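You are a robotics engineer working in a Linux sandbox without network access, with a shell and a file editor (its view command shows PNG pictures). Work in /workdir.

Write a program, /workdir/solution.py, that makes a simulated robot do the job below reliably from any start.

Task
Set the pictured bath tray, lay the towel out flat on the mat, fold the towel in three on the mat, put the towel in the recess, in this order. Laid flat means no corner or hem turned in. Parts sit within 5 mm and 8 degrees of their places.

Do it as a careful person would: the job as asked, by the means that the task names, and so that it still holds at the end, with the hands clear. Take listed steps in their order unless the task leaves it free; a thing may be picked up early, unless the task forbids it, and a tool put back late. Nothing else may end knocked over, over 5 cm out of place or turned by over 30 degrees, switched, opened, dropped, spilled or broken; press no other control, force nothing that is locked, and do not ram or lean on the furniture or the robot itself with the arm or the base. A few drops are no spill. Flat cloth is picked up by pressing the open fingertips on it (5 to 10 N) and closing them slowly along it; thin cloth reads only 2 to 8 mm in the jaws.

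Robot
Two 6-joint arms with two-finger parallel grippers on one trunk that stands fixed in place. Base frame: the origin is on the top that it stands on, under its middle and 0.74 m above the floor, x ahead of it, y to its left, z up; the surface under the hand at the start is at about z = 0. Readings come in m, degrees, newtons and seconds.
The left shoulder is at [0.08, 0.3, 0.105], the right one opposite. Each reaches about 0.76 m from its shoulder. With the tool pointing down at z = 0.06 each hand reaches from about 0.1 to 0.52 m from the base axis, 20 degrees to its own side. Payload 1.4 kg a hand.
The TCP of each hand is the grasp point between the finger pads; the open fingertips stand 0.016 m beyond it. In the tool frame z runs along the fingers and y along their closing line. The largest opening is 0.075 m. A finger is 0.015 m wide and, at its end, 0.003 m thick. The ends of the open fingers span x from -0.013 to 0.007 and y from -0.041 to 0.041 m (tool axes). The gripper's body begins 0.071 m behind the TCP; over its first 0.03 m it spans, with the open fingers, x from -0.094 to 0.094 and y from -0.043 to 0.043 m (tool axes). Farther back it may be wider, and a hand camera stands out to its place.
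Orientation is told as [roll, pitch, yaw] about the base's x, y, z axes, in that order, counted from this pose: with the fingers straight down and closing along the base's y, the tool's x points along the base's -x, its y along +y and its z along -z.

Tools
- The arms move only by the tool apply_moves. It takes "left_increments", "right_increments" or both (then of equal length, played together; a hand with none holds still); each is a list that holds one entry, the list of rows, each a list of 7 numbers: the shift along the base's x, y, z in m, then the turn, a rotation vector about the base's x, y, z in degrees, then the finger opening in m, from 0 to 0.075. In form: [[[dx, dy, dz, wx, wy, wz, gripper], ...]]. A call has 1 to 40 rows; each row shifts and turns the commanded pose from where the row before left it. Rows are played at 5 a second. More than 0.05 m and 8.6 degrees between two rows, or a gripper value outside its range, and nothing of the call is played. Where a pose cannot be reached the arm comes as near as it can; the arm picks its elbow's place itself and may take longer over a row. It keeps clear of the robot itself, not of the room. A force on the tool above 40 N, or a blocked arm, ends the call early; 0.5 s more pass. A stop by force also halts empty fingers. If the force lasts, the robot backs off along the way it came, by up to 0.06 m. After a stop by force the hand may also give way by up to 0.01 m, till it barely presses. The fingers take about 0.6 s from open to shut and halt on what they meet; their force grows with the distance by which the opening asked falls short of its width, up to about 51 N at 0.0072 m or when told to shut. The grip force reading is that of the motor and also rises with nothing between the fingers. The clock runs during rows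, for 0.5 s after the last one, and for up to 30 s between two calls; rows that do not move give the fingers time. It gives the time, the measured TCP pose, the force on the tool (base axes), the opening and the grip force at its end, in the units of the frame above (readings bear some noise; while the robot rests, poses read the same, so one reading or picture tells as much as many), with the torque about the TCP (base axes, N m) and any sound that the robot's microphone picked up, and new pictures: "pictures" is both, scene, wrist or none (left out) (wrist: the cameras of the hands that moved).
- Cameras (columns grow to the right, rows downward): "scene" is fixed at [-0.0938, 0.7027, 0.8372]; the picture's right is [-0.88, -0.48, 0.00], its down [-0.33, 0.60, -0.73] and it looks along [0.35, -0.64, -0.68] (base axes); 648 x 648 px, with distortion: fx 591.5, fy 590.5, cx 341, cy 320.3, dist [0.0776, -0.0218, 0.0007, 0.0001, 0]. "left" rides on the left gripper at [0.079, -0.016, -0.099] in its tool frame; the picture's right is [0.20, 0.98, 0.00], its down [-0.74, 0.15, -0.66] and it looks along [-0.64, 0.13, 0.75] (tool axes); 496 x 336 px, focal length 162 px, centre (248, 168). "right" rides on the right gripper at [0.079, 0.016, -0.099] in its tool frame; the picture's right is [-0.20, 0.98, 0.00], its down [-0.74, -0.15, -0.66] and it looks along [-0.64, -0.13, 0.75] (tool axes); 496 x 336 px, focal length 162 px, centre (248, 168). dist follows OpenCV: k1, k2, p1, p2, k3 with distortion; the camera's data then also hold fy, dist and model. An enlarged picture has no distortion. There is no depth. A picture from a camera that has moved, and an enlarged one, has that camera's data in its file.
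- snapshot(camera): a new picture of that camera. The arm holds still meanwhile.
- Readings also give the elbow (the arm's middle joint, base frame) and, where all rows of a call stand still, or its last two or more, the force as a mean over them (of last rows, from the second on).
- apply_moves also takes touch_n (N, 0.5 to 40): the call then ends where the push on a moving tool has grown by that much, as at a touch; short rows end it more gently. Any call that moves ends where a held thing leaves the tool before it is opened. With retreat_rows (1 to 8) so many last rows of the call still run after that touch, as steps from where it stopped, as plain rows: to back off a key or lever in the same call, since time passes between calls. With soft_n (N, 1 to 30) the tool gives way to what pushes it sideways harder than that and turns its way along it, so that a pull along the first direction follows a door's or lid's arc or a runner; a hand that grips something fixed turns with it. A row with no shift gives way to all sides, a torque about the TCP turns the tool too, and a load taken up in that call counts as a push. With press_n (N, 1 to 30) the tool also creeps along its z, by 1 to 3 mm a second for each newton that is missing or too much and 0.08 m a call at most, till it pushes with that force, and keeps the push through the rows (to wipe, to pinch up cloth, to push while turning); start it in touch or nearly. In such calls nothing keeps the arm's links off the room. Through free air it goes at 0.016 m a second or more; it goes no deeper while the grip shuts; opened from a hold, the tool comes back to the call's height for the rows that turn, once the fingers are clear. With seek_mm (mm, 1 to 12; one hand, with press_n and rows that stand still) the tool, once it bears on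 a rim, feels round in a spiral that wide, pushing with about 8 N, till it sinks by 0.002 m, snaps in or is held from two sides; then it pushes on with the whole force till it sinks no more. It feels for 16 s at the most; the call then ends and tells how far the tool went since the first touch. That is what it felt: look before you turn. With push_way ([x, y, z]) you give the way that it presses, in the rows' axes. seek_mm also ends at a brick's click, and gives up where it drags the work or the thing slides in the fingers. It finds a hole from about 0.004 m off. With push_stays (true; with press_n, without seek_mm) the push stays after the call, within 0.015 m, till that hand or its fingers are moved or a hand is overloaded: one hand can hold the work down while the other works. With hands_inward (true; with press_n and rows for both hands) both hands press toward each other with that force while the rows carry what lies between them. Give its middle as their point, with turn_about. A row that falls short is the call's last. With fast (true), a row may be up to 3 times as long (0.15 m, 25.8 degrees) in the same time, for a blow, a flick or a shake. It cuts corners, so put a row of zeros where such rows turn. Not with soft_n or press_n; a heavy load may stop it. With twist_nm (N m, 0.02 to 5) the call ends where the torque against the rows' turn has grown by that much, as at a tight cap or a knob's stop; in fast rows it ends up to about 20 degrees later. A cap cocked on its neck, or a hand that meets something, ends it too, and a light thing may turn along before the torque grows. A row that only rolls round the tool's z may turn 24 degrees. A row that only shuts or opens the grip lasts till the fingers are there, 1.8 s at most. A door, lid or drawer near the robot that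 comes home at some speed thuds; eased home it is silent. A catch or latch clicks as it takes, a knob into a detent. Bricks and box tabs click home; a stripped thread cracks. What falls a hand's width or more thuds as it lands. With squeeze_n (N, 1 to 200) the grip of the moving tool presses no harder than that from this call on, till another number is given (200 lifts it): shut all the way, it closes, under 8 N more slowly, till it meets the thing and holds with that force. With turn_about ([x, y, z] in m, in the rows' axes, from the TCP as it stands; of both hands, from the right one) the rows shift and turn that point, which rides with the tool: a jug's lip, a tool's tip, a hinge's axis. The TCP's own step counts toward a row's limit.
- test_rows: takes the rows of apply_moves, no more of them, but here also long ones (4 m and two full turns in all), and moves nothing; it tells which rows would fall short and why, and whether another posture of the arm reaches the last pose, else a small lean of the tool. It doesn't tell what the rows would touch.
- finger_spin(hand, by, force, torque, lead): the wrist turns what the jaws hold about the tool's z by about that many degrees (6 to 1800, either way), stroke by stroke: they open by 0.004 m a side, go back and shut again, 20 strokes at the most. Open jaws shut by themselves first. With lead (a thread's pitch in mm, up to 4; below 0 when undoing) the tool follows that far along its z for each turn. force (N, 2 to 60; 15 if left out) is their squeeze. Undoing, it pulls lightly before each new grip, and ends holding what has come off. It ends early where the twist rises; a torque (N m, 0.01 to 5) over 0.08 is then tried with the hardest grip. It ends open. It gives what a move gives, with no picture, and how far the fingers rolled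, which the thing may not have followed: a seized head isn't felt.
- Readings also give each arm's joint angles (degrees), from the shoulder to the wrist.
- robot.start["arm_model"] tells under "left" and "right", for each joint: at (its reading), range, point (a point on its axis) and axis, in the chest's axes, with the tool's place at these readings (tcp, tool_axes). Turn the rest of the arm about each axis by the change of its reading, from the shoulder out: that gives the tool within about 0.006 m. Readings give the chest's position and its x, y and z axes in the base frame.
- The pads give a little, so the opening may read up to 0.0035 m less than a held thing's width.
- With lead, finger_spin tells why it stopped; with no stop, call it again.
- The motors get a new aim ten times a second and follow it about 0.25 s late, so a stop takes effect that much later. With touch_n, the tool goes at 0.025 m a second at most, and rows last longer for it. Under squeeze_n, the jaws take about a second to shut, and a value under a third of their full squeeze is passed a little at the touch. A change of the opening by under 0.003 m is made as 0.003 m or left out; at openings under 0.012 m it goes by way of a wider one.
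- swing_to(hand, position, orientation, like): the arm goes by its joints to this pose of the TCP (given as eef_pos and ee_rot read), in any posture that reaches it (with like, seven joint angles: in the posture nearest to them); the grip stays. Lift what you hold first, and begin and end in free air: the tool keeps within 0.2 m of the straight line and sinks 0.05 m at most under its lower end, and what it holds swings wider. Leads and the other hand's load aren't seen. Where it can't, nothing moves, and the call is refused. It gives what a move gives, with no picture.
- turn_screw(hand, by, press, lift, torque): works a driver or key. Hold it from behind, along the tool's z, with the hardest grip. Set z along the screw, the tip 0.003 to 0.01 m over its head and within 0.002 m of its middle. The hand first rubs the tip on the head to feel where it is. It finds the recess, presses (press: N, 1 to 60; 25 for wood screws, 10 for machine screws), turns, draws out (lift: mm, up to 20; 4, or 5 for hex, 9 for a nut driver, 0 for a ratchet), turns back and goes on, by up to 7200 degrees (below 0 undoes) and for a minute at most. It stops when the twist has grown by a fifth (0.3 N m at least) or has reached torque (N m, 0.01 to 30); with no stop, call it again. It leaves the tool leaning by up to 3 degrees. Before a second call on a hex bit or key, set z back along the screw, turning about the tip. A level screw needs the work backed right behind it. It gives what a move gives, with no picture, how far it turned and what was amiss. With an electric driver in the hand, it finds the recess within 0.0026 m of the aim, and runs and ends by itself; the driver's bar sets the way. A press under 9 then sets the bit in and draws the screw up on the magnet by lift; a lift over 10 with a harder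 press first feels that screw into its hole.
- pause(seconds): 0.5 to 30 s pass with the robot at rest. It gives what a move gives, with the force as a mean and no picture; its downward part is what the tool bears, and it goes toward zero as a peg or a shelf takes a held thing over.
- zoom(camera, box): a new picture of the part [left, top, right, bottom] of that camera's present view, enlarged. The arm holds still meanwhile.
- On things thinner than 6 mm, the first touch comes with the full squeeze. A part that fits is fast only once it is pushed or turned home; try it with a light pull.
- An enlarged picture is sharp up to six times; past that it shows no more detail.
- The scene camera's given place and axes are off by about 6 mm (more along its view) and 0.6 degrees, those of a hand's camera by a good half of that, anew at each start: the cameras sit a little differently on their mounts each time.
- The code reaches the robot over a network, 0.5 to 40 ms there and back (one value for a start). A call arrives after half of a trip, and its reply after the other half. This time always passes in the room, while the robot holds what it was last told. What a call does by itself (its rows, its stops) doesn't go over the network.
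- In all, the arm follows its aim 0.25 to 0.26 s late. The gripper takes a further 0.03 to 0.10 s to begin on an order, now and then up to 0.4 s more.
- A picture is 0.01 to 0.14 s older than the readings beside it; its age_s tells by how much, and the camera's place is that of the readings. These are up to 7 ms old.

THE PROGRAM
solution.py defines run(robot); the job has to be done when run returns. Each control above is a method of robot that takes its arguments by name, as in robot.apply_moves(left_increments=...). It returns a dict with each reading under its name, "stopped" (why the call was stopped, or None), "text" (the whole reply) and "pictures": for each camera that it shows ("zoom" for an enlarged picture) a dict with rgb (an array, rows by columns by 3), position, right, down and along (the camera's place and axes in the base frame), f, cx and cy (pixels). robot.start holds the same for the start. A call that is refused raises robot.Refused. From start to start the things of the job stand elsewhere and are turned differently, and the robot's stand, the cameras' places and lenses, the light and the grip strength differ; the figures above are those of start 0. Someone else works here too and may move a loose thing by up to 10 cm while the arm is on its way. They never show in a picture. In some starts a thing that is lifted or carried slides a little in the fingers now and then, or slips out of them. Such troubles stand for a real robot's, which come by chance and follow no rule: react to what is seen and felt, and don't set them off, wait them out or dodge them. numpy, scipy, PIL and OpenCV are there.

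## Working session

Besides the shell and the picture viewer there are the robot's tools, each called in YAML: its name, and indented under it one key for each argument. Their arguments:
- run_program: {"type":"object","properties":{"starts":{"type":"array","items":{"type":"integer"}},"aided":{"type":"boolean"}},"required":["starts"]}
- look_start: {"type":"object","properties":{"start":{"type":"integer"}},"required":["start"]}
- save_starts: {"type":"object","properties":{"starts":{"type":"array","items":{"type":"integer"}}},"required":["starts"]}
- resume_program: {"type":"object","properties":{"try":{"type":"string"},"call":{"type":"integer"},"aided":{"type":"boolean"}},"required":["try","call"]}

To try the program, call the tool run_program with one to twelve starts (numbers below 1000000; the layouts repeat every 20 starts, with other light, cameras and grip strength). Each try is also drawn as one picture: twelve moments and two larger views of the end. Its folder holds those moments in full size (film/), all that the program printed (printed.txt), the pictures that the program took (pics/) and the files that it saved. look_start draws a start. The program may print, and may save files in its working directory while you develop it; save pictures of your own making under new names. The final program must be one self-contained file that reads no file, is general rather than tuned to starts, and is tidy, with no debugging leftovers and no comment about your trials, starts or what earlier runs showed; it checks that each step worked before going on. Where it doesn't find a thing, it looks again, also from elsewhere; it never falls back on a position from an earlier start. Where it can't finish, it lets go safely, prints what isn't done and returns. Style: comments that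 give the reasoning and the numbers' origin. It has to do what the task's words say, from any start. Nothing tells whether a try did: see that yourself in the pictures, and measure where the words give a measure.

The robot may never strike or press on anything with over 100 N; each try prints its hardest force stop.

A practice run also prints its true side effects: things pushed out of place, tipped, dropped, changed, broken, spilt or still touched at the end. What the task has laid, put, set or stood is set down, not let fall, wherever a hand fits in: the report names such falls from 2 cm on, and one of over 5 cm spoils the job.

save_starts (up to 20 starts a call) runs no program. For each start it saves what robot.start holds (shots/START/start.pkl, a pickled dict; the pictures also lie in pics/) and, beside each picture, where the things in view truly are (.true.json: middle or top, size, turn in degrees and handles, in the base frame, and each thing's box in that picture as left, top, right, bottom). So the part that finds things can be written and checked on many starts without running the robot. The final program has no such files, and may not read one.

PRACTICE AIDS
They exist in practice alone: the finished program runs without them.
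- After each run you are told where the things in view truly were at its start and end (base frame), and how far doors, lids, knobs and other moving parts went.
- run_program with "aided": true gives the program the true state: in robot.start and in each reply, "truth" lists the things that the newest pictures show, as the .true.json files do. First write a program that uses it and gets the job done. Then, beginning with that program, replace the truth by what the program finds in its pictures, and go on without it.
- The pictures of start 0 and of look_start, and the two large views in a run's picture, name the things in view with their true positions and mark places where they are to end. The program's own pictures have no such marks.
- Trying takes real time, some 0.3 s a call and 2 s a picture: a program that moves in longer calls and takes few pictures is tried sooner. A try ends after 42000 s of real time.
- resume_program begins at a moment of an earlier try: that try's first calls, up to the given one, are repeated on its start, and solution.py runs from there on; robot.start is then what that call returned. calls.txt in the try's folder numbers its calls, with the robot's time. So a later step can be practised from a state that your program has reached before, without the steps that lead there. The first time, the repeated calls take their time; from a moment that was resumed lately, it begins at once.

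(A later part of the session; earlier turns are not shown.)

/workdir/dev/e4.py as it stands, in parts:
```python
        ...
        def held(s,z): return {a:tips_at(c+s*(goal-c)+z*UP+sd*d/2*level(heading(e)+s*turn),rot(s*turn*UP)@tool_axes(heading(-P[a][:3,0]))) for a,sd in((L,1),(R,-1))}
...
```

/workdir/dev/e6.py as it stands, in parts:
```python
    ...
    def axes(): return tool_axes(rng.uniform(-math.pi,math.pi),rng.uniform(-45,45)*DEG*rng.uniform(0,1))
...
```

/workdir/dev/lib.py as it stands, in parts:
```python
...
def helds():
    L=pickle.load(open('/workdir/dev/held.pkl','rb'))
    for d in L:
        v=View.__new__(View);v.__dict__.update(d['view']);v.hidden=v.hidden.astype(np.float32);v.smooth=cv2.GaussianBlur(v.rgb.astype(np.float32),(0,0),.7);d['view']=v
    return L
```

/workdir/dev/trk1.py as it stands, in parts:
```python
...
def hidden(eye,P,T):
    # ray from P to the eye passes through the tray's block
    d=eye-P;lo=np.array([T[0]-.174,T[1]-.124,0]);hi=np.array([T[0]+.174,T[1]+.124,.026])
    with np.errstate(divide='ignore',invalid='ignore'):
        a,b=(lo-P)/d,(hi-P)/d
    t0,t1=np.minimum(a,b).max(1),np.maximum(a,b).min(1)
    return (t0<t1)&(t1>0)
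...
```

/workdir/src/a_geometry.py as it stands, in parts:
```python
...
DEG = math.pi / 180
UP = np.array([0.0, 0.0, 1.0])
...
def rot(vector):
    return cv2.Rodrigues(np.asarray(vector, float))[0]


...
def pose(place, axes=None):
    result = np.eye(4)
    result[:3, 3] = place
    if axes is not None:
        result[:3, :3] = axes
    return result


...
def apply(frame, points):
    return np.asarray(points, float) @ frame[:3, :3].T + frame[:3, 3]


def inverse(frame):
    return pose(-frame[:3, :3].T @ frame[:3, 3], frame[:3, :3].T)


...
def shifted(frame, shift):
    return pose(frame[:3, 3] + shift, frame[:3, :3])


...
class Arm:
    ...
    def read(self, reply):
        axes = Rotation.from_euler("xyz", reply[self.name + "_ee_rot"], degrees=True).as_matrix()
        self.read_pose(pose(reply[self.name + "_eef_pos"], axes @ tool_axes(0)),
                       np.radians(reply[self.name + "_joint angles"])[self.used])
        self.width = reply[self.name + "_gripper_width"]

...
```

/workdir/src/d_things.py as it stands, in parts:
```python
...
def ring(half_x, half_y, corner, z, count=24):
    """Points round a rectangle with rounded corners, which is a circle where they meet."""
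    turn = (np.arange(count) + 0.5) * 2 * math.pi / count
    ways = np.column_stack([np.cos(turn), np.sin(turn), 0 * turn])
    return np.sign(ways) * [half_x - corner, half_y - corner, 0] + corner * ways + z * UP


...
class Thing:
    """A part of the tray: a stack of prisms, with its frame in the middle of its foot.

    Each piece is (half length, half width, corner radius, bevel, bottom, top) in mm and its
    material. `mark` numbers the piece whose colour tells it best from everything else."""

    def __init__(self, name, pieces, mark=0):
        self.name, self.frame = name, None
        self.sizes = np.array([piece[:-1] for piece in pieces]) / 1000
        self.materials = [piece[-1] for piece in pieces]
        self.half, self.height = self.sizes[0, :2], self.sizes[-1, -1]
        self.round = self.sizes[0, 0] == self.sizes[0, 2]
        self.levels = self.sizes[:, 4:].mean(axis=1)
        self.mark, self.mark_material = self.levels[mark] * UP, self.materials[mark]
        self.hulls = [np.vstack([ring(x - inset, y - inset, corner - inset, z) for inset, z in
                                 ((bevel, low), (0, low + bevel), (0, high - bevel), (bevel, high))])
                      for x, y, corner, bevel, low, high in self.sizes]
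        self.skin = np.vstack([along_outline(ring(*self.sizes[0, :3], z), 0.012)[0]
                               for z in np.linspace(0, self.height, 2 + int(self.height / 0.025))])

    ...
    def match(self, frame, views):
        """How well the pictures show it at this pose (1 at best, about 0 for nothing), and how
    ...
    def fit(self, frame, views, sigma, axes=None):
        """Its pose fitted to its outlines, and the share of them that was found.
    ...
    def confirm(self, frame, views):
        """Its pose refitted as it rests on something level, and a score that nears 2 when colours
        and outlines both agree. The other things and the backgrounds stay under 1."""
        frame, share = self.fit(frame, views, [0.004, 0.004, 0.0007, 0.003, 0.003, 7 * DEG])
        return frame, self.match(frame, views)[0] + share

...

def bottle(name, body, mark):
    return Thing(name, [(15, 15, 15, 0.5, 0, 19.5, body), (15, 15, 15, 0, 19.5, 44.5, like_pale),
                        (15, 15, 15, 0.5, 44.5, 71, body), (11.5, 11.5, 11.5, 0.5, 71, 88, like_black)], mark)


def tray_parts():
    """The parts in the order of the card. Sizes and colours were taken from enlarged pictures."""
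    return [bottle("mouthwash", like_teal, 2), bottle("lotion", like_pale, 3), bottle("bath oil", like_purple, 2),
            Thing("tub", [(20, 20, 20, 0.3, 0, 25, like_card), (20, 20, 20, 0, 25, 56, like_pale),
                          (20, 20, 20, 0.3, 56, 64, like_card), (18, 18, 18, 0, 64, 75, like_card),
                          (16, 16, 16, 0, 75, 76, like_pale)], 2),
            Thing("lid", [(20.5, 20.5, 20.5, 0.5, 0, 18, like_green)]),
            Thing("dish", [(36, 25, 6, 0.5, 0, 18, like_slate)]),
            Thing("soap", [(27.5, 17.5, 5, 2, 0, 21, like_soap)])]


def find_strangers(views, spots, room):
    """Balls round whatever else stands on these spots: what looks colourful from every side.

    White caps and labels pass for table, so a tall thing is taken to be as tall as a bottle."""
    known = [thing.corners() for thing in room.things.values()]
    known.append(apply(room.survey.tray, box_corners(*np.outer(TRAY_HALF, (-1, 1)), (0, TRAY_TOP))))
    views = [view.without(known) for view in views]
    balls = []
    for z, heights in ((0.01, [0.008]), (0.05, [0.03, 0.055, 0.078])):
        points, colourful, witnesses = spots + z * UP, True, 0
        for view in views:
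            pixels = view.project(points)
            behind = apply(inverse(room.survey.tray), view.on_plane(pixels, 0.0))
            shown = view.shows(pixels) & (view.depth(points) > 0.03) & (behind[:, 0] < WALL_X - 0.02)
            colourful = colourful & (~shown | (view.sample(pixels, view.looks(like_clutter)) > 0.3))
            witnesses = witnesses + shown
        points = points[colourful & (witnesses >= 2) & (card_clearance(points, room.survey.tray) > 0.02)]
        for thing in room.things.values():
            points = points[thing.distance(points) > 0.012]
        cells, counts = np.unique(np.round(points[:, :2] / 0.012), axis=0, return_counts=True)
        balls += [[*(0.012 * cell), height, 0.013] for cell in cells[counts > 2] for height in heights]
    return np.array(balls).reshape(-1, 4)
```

View /workdir/v/s.png

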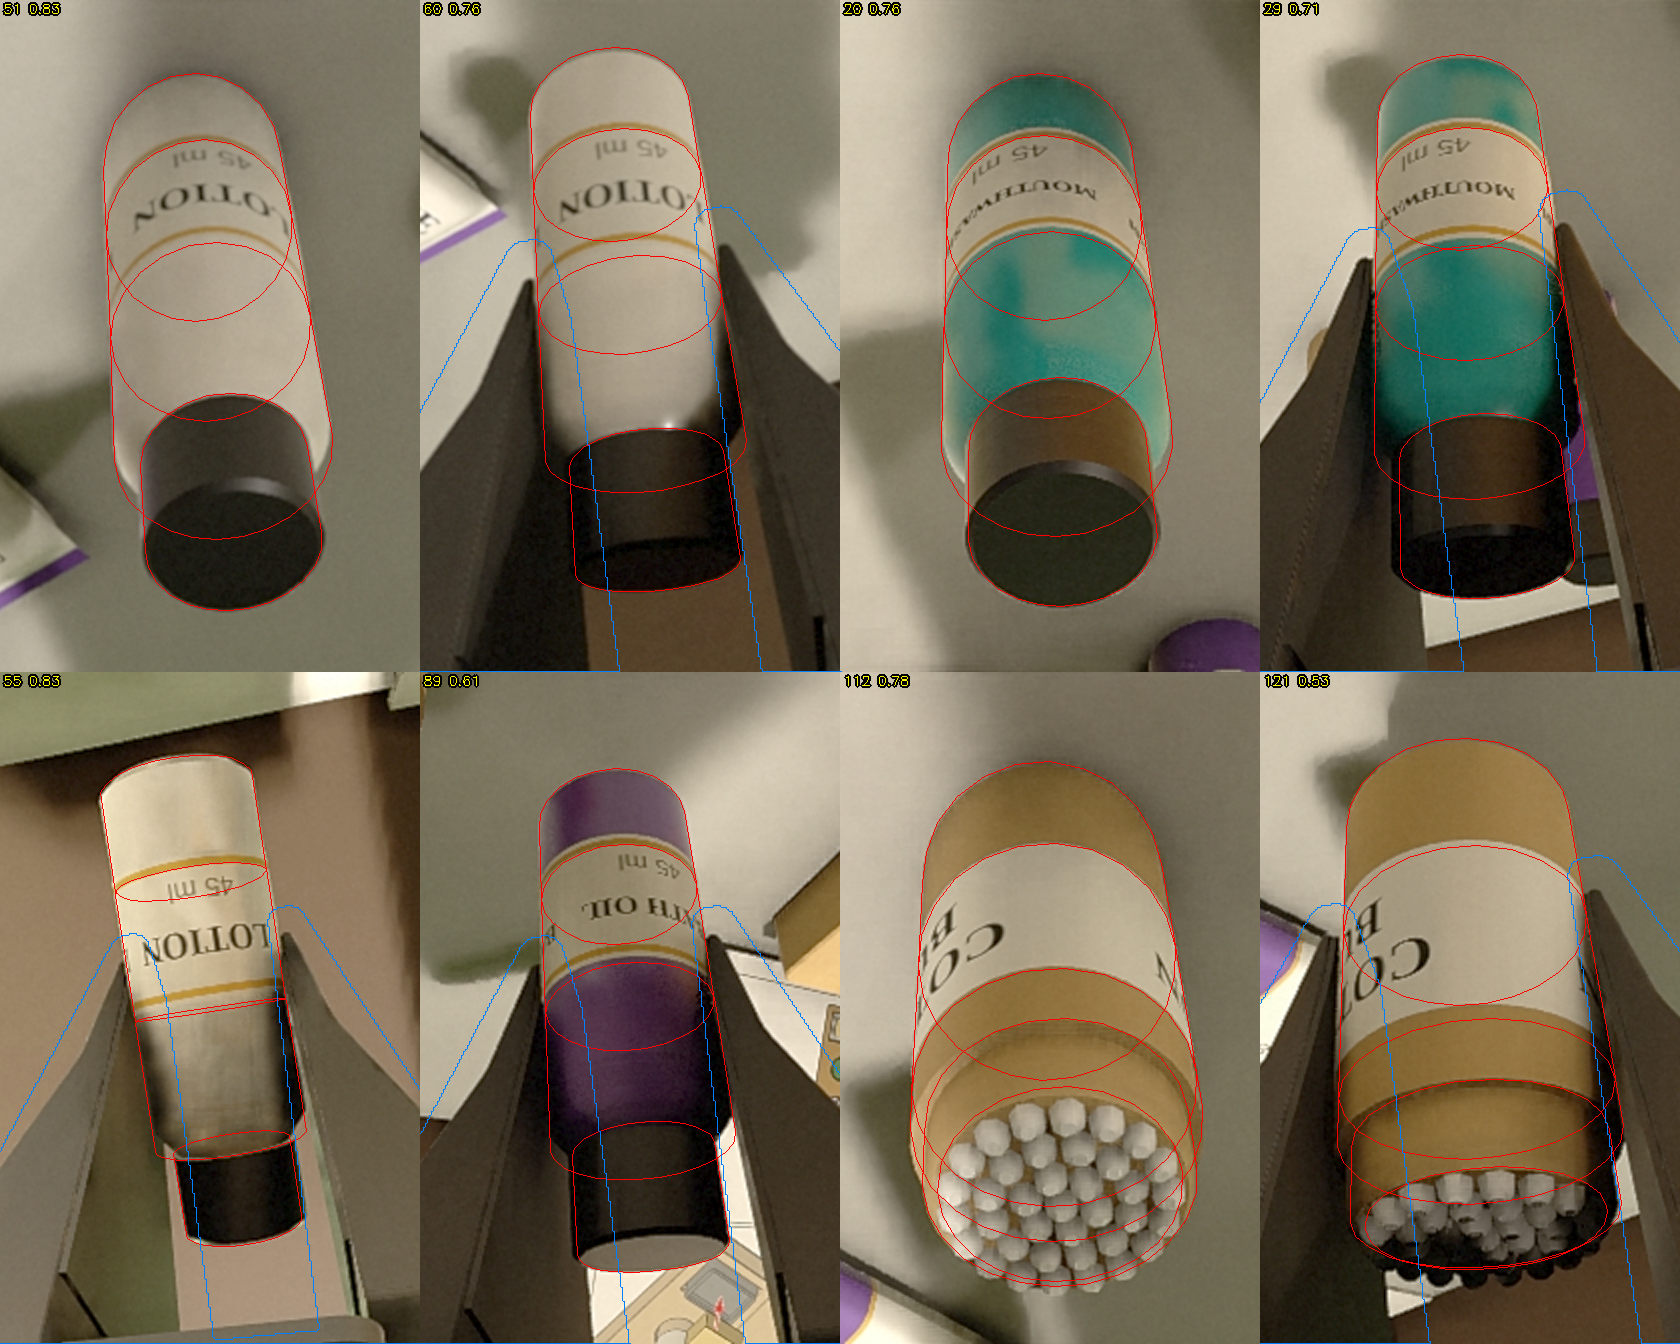

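```bash
cd /workdir; python3 - <<'E'
import re
p='src/d_things.py';s=open(p).read()
s=s.replace("""    Each piece is (half length, half width, corner radius, bevel, bottom, top) in mm and its
    material.""","""    Each piece is (half length, half width, corner radius, top bevel, bottom, top) in mm and its
    material.""")
s=s.replace("""        self.hulls = [np.vstack([ring(x - inset, y - inset, corner - inset, z) for inset, z in
                                 ((bevel, low), (0, low + bevel), (0, high - bevel), (bevel, high))])
""","""        self.hulls = [np.vstack([ring(x - inset, y - inset, corner - inset, z) for inset, z in
                                 ((0, low), (0, high - 1.5 * bevel), (bevel, high))])
""")
open(p,'w').write(s)
E
cd dev; cat > t16.py <<'E'
from lib import *
H=helds()
def clean(d):
    v=copy.copy(d['view'])
    if d['tag']=='held': v.hidden=np.zeros_like(v.hidden)
    return v
def data(names): return [(d,clean(d)) for d in H if d['name'] in names and d['tilt']<4 and (d['tag']=='last look' or d['tag']=='held' and d['centre'][2]>.066) and not(d['name']=='lid' and d['k']==146)]
def score(make,D):
    S=[]
    for d,v in D:
        th=make(d['name']);f=d.get('f',pose(d['centre']-th.height/2*UP));f,s=th.fit(f,[v],[.002,.002,.0015,1.5*DEG,1.5*DEG,.01]);d.setdefault('f',f);S.append(s)
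    return np.mean(S)
def descend(make,x,D,step):
    best=score(lambda n:make(n,x),D);print(best)
    for st in step:
        for i in range(len(x)):
            for sg in(1,-1):
                while True:
                    y=list(x);y[i]+=sg*st;s=score(lambda n:make(n,y),D)
                    if s<=best+.002: break
                    best,x=s,y
        print(round(best,3),x,flush=True)
def bot(n,x):
    body={'mouthwash':like_teal,'lotion':like_pale,'bath oil':like_purple}[n];a,b,sh,cb,cr,cv=x
    return Thing(n,[(15,15,15,0,0,a,body),(15,15,15,0,a,b,like_pale),(15,15,15,sh,b,cb,body),(cr,cr,cr,cv,cb,88,like_black)],2)
D=data(['mouthwash','bath oil'])[:16];print(len(D));descend(bot,[17.5,43,3,71,12,1],D,(.6,.3))
def tub(n,x):
    a,b,c,r,e,r2=x
    return Thing(n,[(20,20,20,0,0,a,like_card),(20,20,20,0,a,b,like_pale),(20,20,20,0,b,c,like_card),(r,r,r,0,c,e,like_card),(r2,r2,r2,0,e,76.5,like_pale)],2)
D=data(['tub']);print(len(D));descend(tub,[24.5,55,65,18.3,74,16.5],D,(.8,.4))
E
timeout 560 python3 t16.py
```

```text
16
0.7978571673221171
0.851 [18.700000000000003, 43, 3, 71, 12, 1.6]
0.854 [19.000000000000004, 43, 3, 71, 12, 1.6]
2
0.755415361165213
0.783 [24.5, 54.2, 65, 18.3, 74, 15.7]
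0.783 [24.5, 54.2, 65, 18.3, 74, 15.7]
```

```bash
cd /workdir; python3 - <<'E'
p='src/d_things.py';s=open(p).read()
a=s.index('def bottle(');b=s.index('def find_strangers')
s=s[:a]+'''def bottle(name, body, mark):
    # The white bottle's label shows only by its orange rims, whose inner edges lie 1 mm inside it.
    low, high = (19.7, 41.5) if body is like_pale else (18.7, 43)
    return Thing(name, [(15, 15, 15, 0, 0, low, body), (15, 15, 15, 0, low, high, like_pale),
                        (15, 15, 15, 3, high, 71, body), (12, 12, 12, 1.4, 71, 88, like_black)], mark)


def tray_parts():
    """The parts in the order of the card. Sizes and colours were taken from enlarged pictures."""
    return [bottle("mouthwash", like_teal, 2), bottle("lotion", like_pale, 3), bottle("bath oil", like_purple, 2),
            Thing("tub", [(20, 20, 20, 0, 0, 24.5, like_card), (20, 20, 20, 0, 24.5, 54.5, like_pale),
                          (20, 20, 20, 0, 54.5, 65.5, like_card), (18.3, 18.3, 18.3, 0, 65.5, 74, like_card),
                          (16, 16, 16, 0, 74, 76, like_pale)], 2),
            Thing("lid", [(20.5, 20.5, 20.5, 0.5, 0, 18, like_green)]),
            Thing("dish", [(36, 25, 6, 0.5, 0, 18, like_slate)]),
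            Thing("soap", [(27.5, 17.5, 5, 1.6, 0, 21, like_soap)])]


'''+s[b:]
open(p,'w').write(s)
E
cd dev; cat > t17.py <<'E'
from lib import *
H=helds();P={t.name:t for t in tray_parts()}
def tilt(f): return math.acos(min(1,f[2,2]))/DEG
def e(th,f,d): return f"({' '.join(f'{x:4.1f}' for x in (apply(f,th.height/2*UP)-d['centre'])*1e3)}) t{tilt(f):4.1f}"
for d in H:
    th=P[d['name']];v=d['view']
    if d['tag']=='last look':
        f,s=th.confirm(pose(d['centre']-th.height/2*UP),[v])
        if 'grip' in d: held=inverse(d['grip'])@f;held[1,3]-=apply(held,th.height/2*UP)[1]
        print(d['run'][9:],d['name'],'look',round(s,2),e(th,f,d))
    if d['tag']=='held':
        v.hidden[:]=0;axes=d['hand'][:3,:3][:,[0,2,1]];f0=d['hand']@held
        f,s=th.fit(f0,[v],[.0015,.0015,.002,1*DEG,1*DEG,1.5*DEG],axes)
        mid=apply(f0,.052*UP if th.height>.04 else .01*UP);C=[]
        for a in range(-24,25,6):
            for dz in(-.012,-.008,-.004,0,.004,.008):
              for dx in(-.005,0,.005):
                g=shifted(pose(mid,rot(a*DEG*axes[:,2]))@pose(-mid)@f0,dz*f0[:3,2]+dx*np.cross(f0[:3,2],axes[:,2]));C.append((th.match(g,[v])[0],g))
        C.sort(key=lambda c:-c[0]);W=[th.fit(g,[v],[.002,.002,.002,1*DEG,1*DEG,3*DEG],axes) for _,g in C[:6]];g,w=max(W,key=lambda x:x[1]+.5*th.match(x[0],[v])[0])
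        print(f"   {d['k']:3d} z{d['centre'][2]*1e3:3.0f} T{d['tilt']:2d} prior",e(th,f0,d),'| tight',e(th,f,d),f'{s:.2f} {th.match(f,[v])[0]:.2f}','| wide',e(th,g,d),f'{w:.2f} {th.match(g,[v])[0]:.2f}')
E
timeout 560 python3 t17.py
```

```text
0 mouthwash look 1.57 ( 1.5 -0.0 -0.1) t 0.0
    29 z 85 T 0 prior ( 3.2 -0.8 -0.6) t 0.1 | tight ( 1.7 -0.7  0.5) t 0.7 0.74 0.56 | wide ( 1.6 -0.7  0.6) t 0.6 0.74 0.56
    32 z 88 T 2 prior ( 2.6 -0.3 -1.3) t 2.3 | tight ( 1.0 -0.2 -0.2) t 2.1 0.75 0.52 | wide ( 0.9 -0.2 -0.1) t 2.0 0.77 0.52
    38 z 68 T 3 prior ( 2.2  0.1 -0.8) t 2.9 | tight ( 0.6  0.2  0.3) t 2.7 0.78 0.49 | wide ( 0.6  0.1  0.4) t 2.8 0.81 0.49
    44 z 53 T 2 prior ( 3.0 -0.1 -1.7) t 2.7 | tight ( 1.1 -0.1 -0.3) t 3.1 0.71 0.41 | wide (-0.5  0.2  0.4) t 4.4 0.76 0.39
0 lotion look 1.82 ( 0.5 -2.5  0.9) t 0.1
    60 z 90 T 2 prior ( 0.8 -3.2  1.1) t 1.6 | tight ( 0.1 -2.9  1.8) t 0.9 0.82 0.44 | wide (-0.5 -2.6  1.9) t 0.8 0.77 0.44
    63 z 75 T 1 prior ( 1.4  0.4 -0.4) t 1.5 | tight ( 0.7  0.3  0.3) t 1.7 0.84 0.09 | wide ( 0.5  0.3  0.4) t 1.1 0.83 0.09
    66 z 90 T17 prior ( 1.5  0.1 -0.7) t17.4 | tight ( 0.5  0.1  0.5) t18.9 0.82 0.44 | wide ( 0.6  0.0  0.2) t20.7 0.82 0.45
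    72 z 77 T22 prior ( 1.0 -1.1 -1.0) t21.8 | tight ( 0.0 -1.0  0.2) t23.2 0.82 0.40 | wide ( 2.9 -0.9 -6.1) t29.7 0.64 0.54
    78 z 65 T17 prior ( 2.0  0.1 -1.8) t 1.2 | tight (-2.7  0.5 -0.1) t 3.9 0.45 0.47 | wide (-0.0  0.2  0.3) t14.3 0.70 0.50
    81 z 51 T46 prior ( 3.9 -0.7 -4.7) t 4.2 | tight ( 1.1  0.2 -6.4) t 3.2 0.30 0.38 | wide ( 6.3  0.0 -5.4) t26.4 0.42 0.47
1 mouthwash look 1.69 (-0.0 -1.9  0.9) t 0.0
    29 z 75 T 1 prior (-0.4 -3.0  0.7) t 0.9 | tight (-0.3 -2.1  2.5) t 0.6 0.94 0.75 | wide (-0.3 -2.0  2.6) t 0.6 0.95 0.75
    32 z 88 T 1 prior ( 0.8  0.0 -0.7) t 1.6 | tight ( 0.2  0.5  1.0) t 0.9 0.91 0.34 | wide (-0.3  0.6  1.5) t 0.4 0.90 0.33
    38 z 67 T 3 prior ( 1.1  0.0 -0.1) t 3.0 | tight (-0.3  0.7  1.5) t 5.0 0.86 0.23 | wide ( 0.1  0.6  2.3) t 1.9 0.90 0.23
    44 z 65 T26 prior (-1.4  0.7 -11.0) t 9.6 | tight (-1.7  0.3 -9.9) t10.9 0.41 0.10 | wide ( 1.4  0.5 -0.7) t25.9 0.86 0.51
    47 z 45 T65 prior (-4.5  1.0 -14.9) t 4.9 | tight (-4.7  2.0 -15.2) t 5.0 0.36 -0.13 | wide (-3.2  1.5 -7.1) t28.5 0.30 0.13
3 mouthwash look 1.68 (-0.7 -0.5  0.8) t 0.0
    30 z 78 T 1 prior ( 0.1 -3.3  1.2) t 0.8 | tight (-1.3 -0.1  3.8) t 0.6 0.91 0.69 | wide (-1.1  0.9  4.7) t 0.7 0.94 0.68
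    33 z 86 T 1 prior ( 3.7  1.0 -3.3) t 1.7 | tight ( 1.3  0.1 -0.1) t 1.0 0.78 0.45 | wide ( 0.7  0.2  0.5) t 0.5 0.78 0.45
    39 z 74 T 2 prior ( 3.5  0.5 -3.5) t 2.9 | tight ( 1.0  0.4 -0.0) t 2.4 0.78 0.44 | wide (-0.0  0.6  0.9) t 1.6 0.84 0.42
    45 z 53 T 3 prior ( 3.9 -0.2 -4.3) t 4.0 | tight ( 1.6 -0.0 -0.4) t 3.9 0.69 0.37 | wide (-0.0  0.4  1.1) t 3.6 0.74 0.36
3 lotion look 1.17 ( 1.0 -1.6  1.9) t 0.1
    58 z 83 T 1 prior ( 1.6 -0.1  3.1) t 0.5 | tight (-1.2 -0.5  5.5) t 1.6 0.85 0.51 | wide (-1.5 -0.6  5.4) t 2.9 0.83 0.51
    61 z 89 T 2 prior ( 1.2 -0.0 -0.2) t 2.1 | tight (-0.4  0.4  1.1) t 3.0 0.73 0.21 | wide (-1.2  0.6  1.3) t 2.2 0.74 0.23
    66 z 71 T 0 prior ( 1.3 -0.5 -0.3) t 0.8 | tight ( 0.2 -0.4  0.8) t 0.6 0.82 0.32 | wide ( 0.4 -0.4  0.8) t 0.5 0.81 0.33
    72 z 68 T15 prior ( 2.1 -0.1 -1.2) t 4.8 | tight ( 5.5 -0.1 -0.8) t 4.7 0.31 0.31 | wide ( 2.0 -0.5  0.5) t13.4 0.74 0.46
    75 z 55 T25 prior ( 3.6 -1.2 -2.5) t 6.4 | tight ( 4.1 -1.0 -2.8) t 6.3 0.28 0.10 | wide ( 2.5 -1.7  0.3) t23.1 0.67 0.40
5 mouthwash look 1.46 ( 0.1 -0.5  0.6) t 0.1
    26 z 88 T 1 prior ( 3.1 -1.2  2.4) t 1.2 | tight ( 2.8 -1.8  1.6) t 1.6 0.86 0.65 | wide ( 2.8 -1.8  1.6) t 1.6 0.86 0.65
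    29 z 86 T 2 prior ( 1.2  0.9  1.4) t 2.3 | tight ( 0.8  0.4  1.0) t 2.2 0.84 0.51 | wide ( 0.7  0.4  1.0) t 1.9 0.85 0.50
    35 z 71 T 2 prior ( 1.5 -0.1  1.1) t 2.3 | tight ( 0.8 -0.2  0.7) t 2.2 0.86 0.49 | wide ( 0.8 -0.3  0.7) t 2.2 0.87 0.49
    39 z 53 T 3 prior ( 1.3 -0.3  0.0) t 3.0 | tight ( 0.6 -0.3  0.1) t 3.2 0.77 0.44 | wide ( 0.5 -0.2  0.2) t 2.8 0.78 0.44
5 lotion look 1.83 ( 1.6 -1.0  1.2) t 0.1
    55 z 97 T 2 prior ( 1.4 -1.6  0.0) t 2.4 | tight ( 1.7 -1.7  1.8) t 1.9 0.58 0.36 | wide ( 1.0 -1.4  1.9) t 2.7 0.75 0.36
    58 z 79 T 1 prior ( 0.6  0.5 -1.8) t 1.2 | tight ( 0.9  0.3 -1.1) t 0.5 0.70 0.12 | wide (-0.5  0.4 -0.1) t 0.3 0.72 0.10
    61 z 75 T 1 prior ( 0.2  0.7 -1.9) t 0.8 | tight ( 0.6  0.5 -1.2) t 1.6 0.68 0.04 | wide (-0.9  0.6 -0.3) t 2.3 0.70 0.02
    67 z 64 T17 prior ( 0.8  0.3 -2.0) t 0.7 | tight (-1.6  0.2  0.9) t 3.5 0.47 0.35 | wide ( 1.0  0.0  0.6) t16.4 0.77 0.48
    70 z 51 T43 prior ( 0.7  0.5 -3.7) t 3.8 | tight ( 1.9  0.4 -3.4) t 4.4 0.38 0.21 | wide ( 2.5  0.6  4.3) t25.8 0.46 0.42
11 mouthwash look 1.48 ( 0.5 -0.4  0.6) t 0.0
    29 z 84 T 1 prior ( 1.4  0.1 -0.4) t 0.9 | tight ( 0.6 -0.7  0.9) t 1.2 0.84 0.52 | wide ( 0.5 -0.7  1.0) t 1.3 0.85 0.52
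    32 z 85 T 2 prior ( 1.7  0.8 -1.1) t 2.0 | tight ( 1.4 -0.3  0.6) t 1.8 0.81 0.39 | wide ( 1.3 -0.3  0.6) t 1.8 0.82 0.39
    36 z 70 T 3 prior ( 1.2  1.5 -0.9) t 3.0 | tight ( 0.9  0.3  0.8) t 2.9 0.84 0.38 | wide ( 0.8  0.3  0.9) t 2.8 0.84 0.38
    39 z 53 T 3 prior ( 1.2  1.4 -1.8) t 3.0 | tight ( 0.9  0.2  0.0) t 3.2 0.75 0.33 | wide (-0.5  0.4  0.7) t 4.4 0.70 0.32
11 lotion look 1.42 (-3.1 -1.7  0.4) t 0.0
    55 z 86 T 1 prior (-1.3 -1.6  1.9) t 1.0 | tight (-1.6 -2.5  2.9) t 0.8 0.78 0.62 | wide (-0.5 -2.7  2.5) t 2.4 0.86 0.69
    58 z 86 T 3 prior ( 0.8  2.0  3.3) t 3.0 | tight ( 0.5  0.4  0.3) t 1.5 0.78 0.29 | wide ( 0.9  0.6 -0.1) t 3.8 0.79 0.30
    61 z 79 T 6 prior ( 2.5  1.1  6.5) t 5.2 | tight ( 0.5 -0.0  4.9) t 6.1 0.48 0.17 | wide ( 1.0 -0.2  0.5) t 4.8 0.74 0.39
    67 z 73 T 5 prior ( 2.5  1.2  6.0) t 4.9 | tight ( 0.6  0.1  5.6) t 5.5 0.42 0.04 | wide ( 0.8 -0.0 -0.0) t 4.6 0.78 0.33
    73 z 53 T 6 prior ( 1.8  0.3  6.1) t 4.2 | tight ( 0.1 -0.7  6.7) t 4.4 0.41 -0.00 | wide ( 0.4 -0.7  0.2) t 5.1 0.63 0.35
11 bath oil look 1.68 (-0.1  0.4 -0.2) t 0.1
    89 z 88 T 1 prior (-0.0  0.9 -2.0) t 1.0 | tight ( 1.2  0.4 -0.6) t 1.3 0.81 0.61 | wide ( 1.2  0.4 -0.6) t 1.2 0.82 0.61
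    92 z 87 T 2 prior (-0.0  0.5 -1.6) t 2.6 | tight ( 0.7 -0.7 -0.2) t 2.4 0.81 0.39 | wide ( 0.7 -0.8 -0.2) t 2.3 0.82 0.39
    96 z 72 T 2 prior ( 0.8  0.2 -1.9) t 2.6 | tight ( 1.4 -0.9 -0.4) t 2.2 0.86 0.34 | wide ( 1.4 -0.9 -0.4) t 2.4 0.87 0.34
   102 z 53 T 3 prior ( 0.5  0.8 -1.9) t 3.6 | tight ( 0.4 -0.3 -0.1) t 4.6 0.70 0.28 | wide ( 0.2 -0.3  0.5) t 2.2 0.69 0.28
   105 z 52 T 2 prior (-0.0  0.6 -1.1) t 1.8 | tight ( 0.3 -0.5  0.6) t 1.7 0.73 0.25 | wide (-0.2 -0.4  1.1) t 0.6 0.71 0.25
11 tub look 1.76 (-1.3 -2.7  0.5) t 0.1
   121 z 84 T 2 prior ( 0.8 -1.7  0.6) t 2.3 | tight (-0.1 -2.0  1.5) t 3.2 0.69 0.76 | wide (-0.2 -1.9  1.6) t 3.4 0.71 0.76
   124 z 73 T 4 prior ( 1.5 -0.1 -1.4) t 3.5 | tight ( 0.5 -0.8  0.1) t 3.3 0.66 0.17 | wide (-0.9 -0.4  1.5) t 3.5 0.63 0.16
   130 z 64 T 2 prior ( 0.5  0.9 -1.0) t 1.8 | tight (-0.5  0.2  0.5) t 1.4 0.65 0.16 | wide (-2.9  0.5 -1.0) t 8.0 0.51 0.12
   136 z 50 T 0 prior ( 1.5  0.4 -1.3) t 3.1 | tight ( 0.4 -0.3  0.0) t 1.1 0.53 0.10 | wide (-0.5 -0.1  1.1) t 1.7 0.59 0.10
   139 z 50 T 0 prior ( 1.5  0.3 -4.5) t 1.2 | tight ( 0.8 -0.5 -0.6) t 1.0 0.55 0.13 | wide (-1.0 -0.0  1.4) t 0.7 0.56 0.11
11 lid look 1.7 (-1.0 -0.8 -0.0) t 0.0
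11 lid look 1.99 (-2.0 -0.5  0.3) t 0.0
   164 z 45 T 0 prior ( 0.8 -1.0  0.5) t 0.4 | tight (-0.3 -1.2  0.8) t 0.3 0.99 0.98 | wide (-0.2 -1.2  0.8) t 0.2 0.99 0.98
   167 z112 T 2 prior (-0.0  0.5 -1.0) t 2.3 | tight ( 0.5 -0.4 -0.8) t 2.4 1.00 0.96 | wide ( 0.5 -0.4 -0.8) t 2.4 1.00 0.96
   173 z103 T 1 prior (-0.4  0.6 -0.6) t 1.4 | tight ( 0.2 -0.3 -0.5) t 1.5 1.00 0.96 | wide ( 0.2 -0.4 -0.5) t 1.5 1.00 0.96
   178 z 87 T 1 prior (-0.1  0.0 -1.1) t 1.4 | tight ( 0.5 -0.9 -0.7) t 1.0 1.00 0.95 | wide ( 0.5 -0.9 -0.8) t 0.7 1.00 0.94
11 dish look 1.44 (-1.9  1.0 -1.2) t 0.0
11 dish look 1.36 (-1.6  0.9 -1.2) t 0.0
11 dish look 1.45 (-1.7  1.0 -1.2) t 0.0
11 dish look 0.0 ( 0.0  0.0  0.0) t 0.0
```

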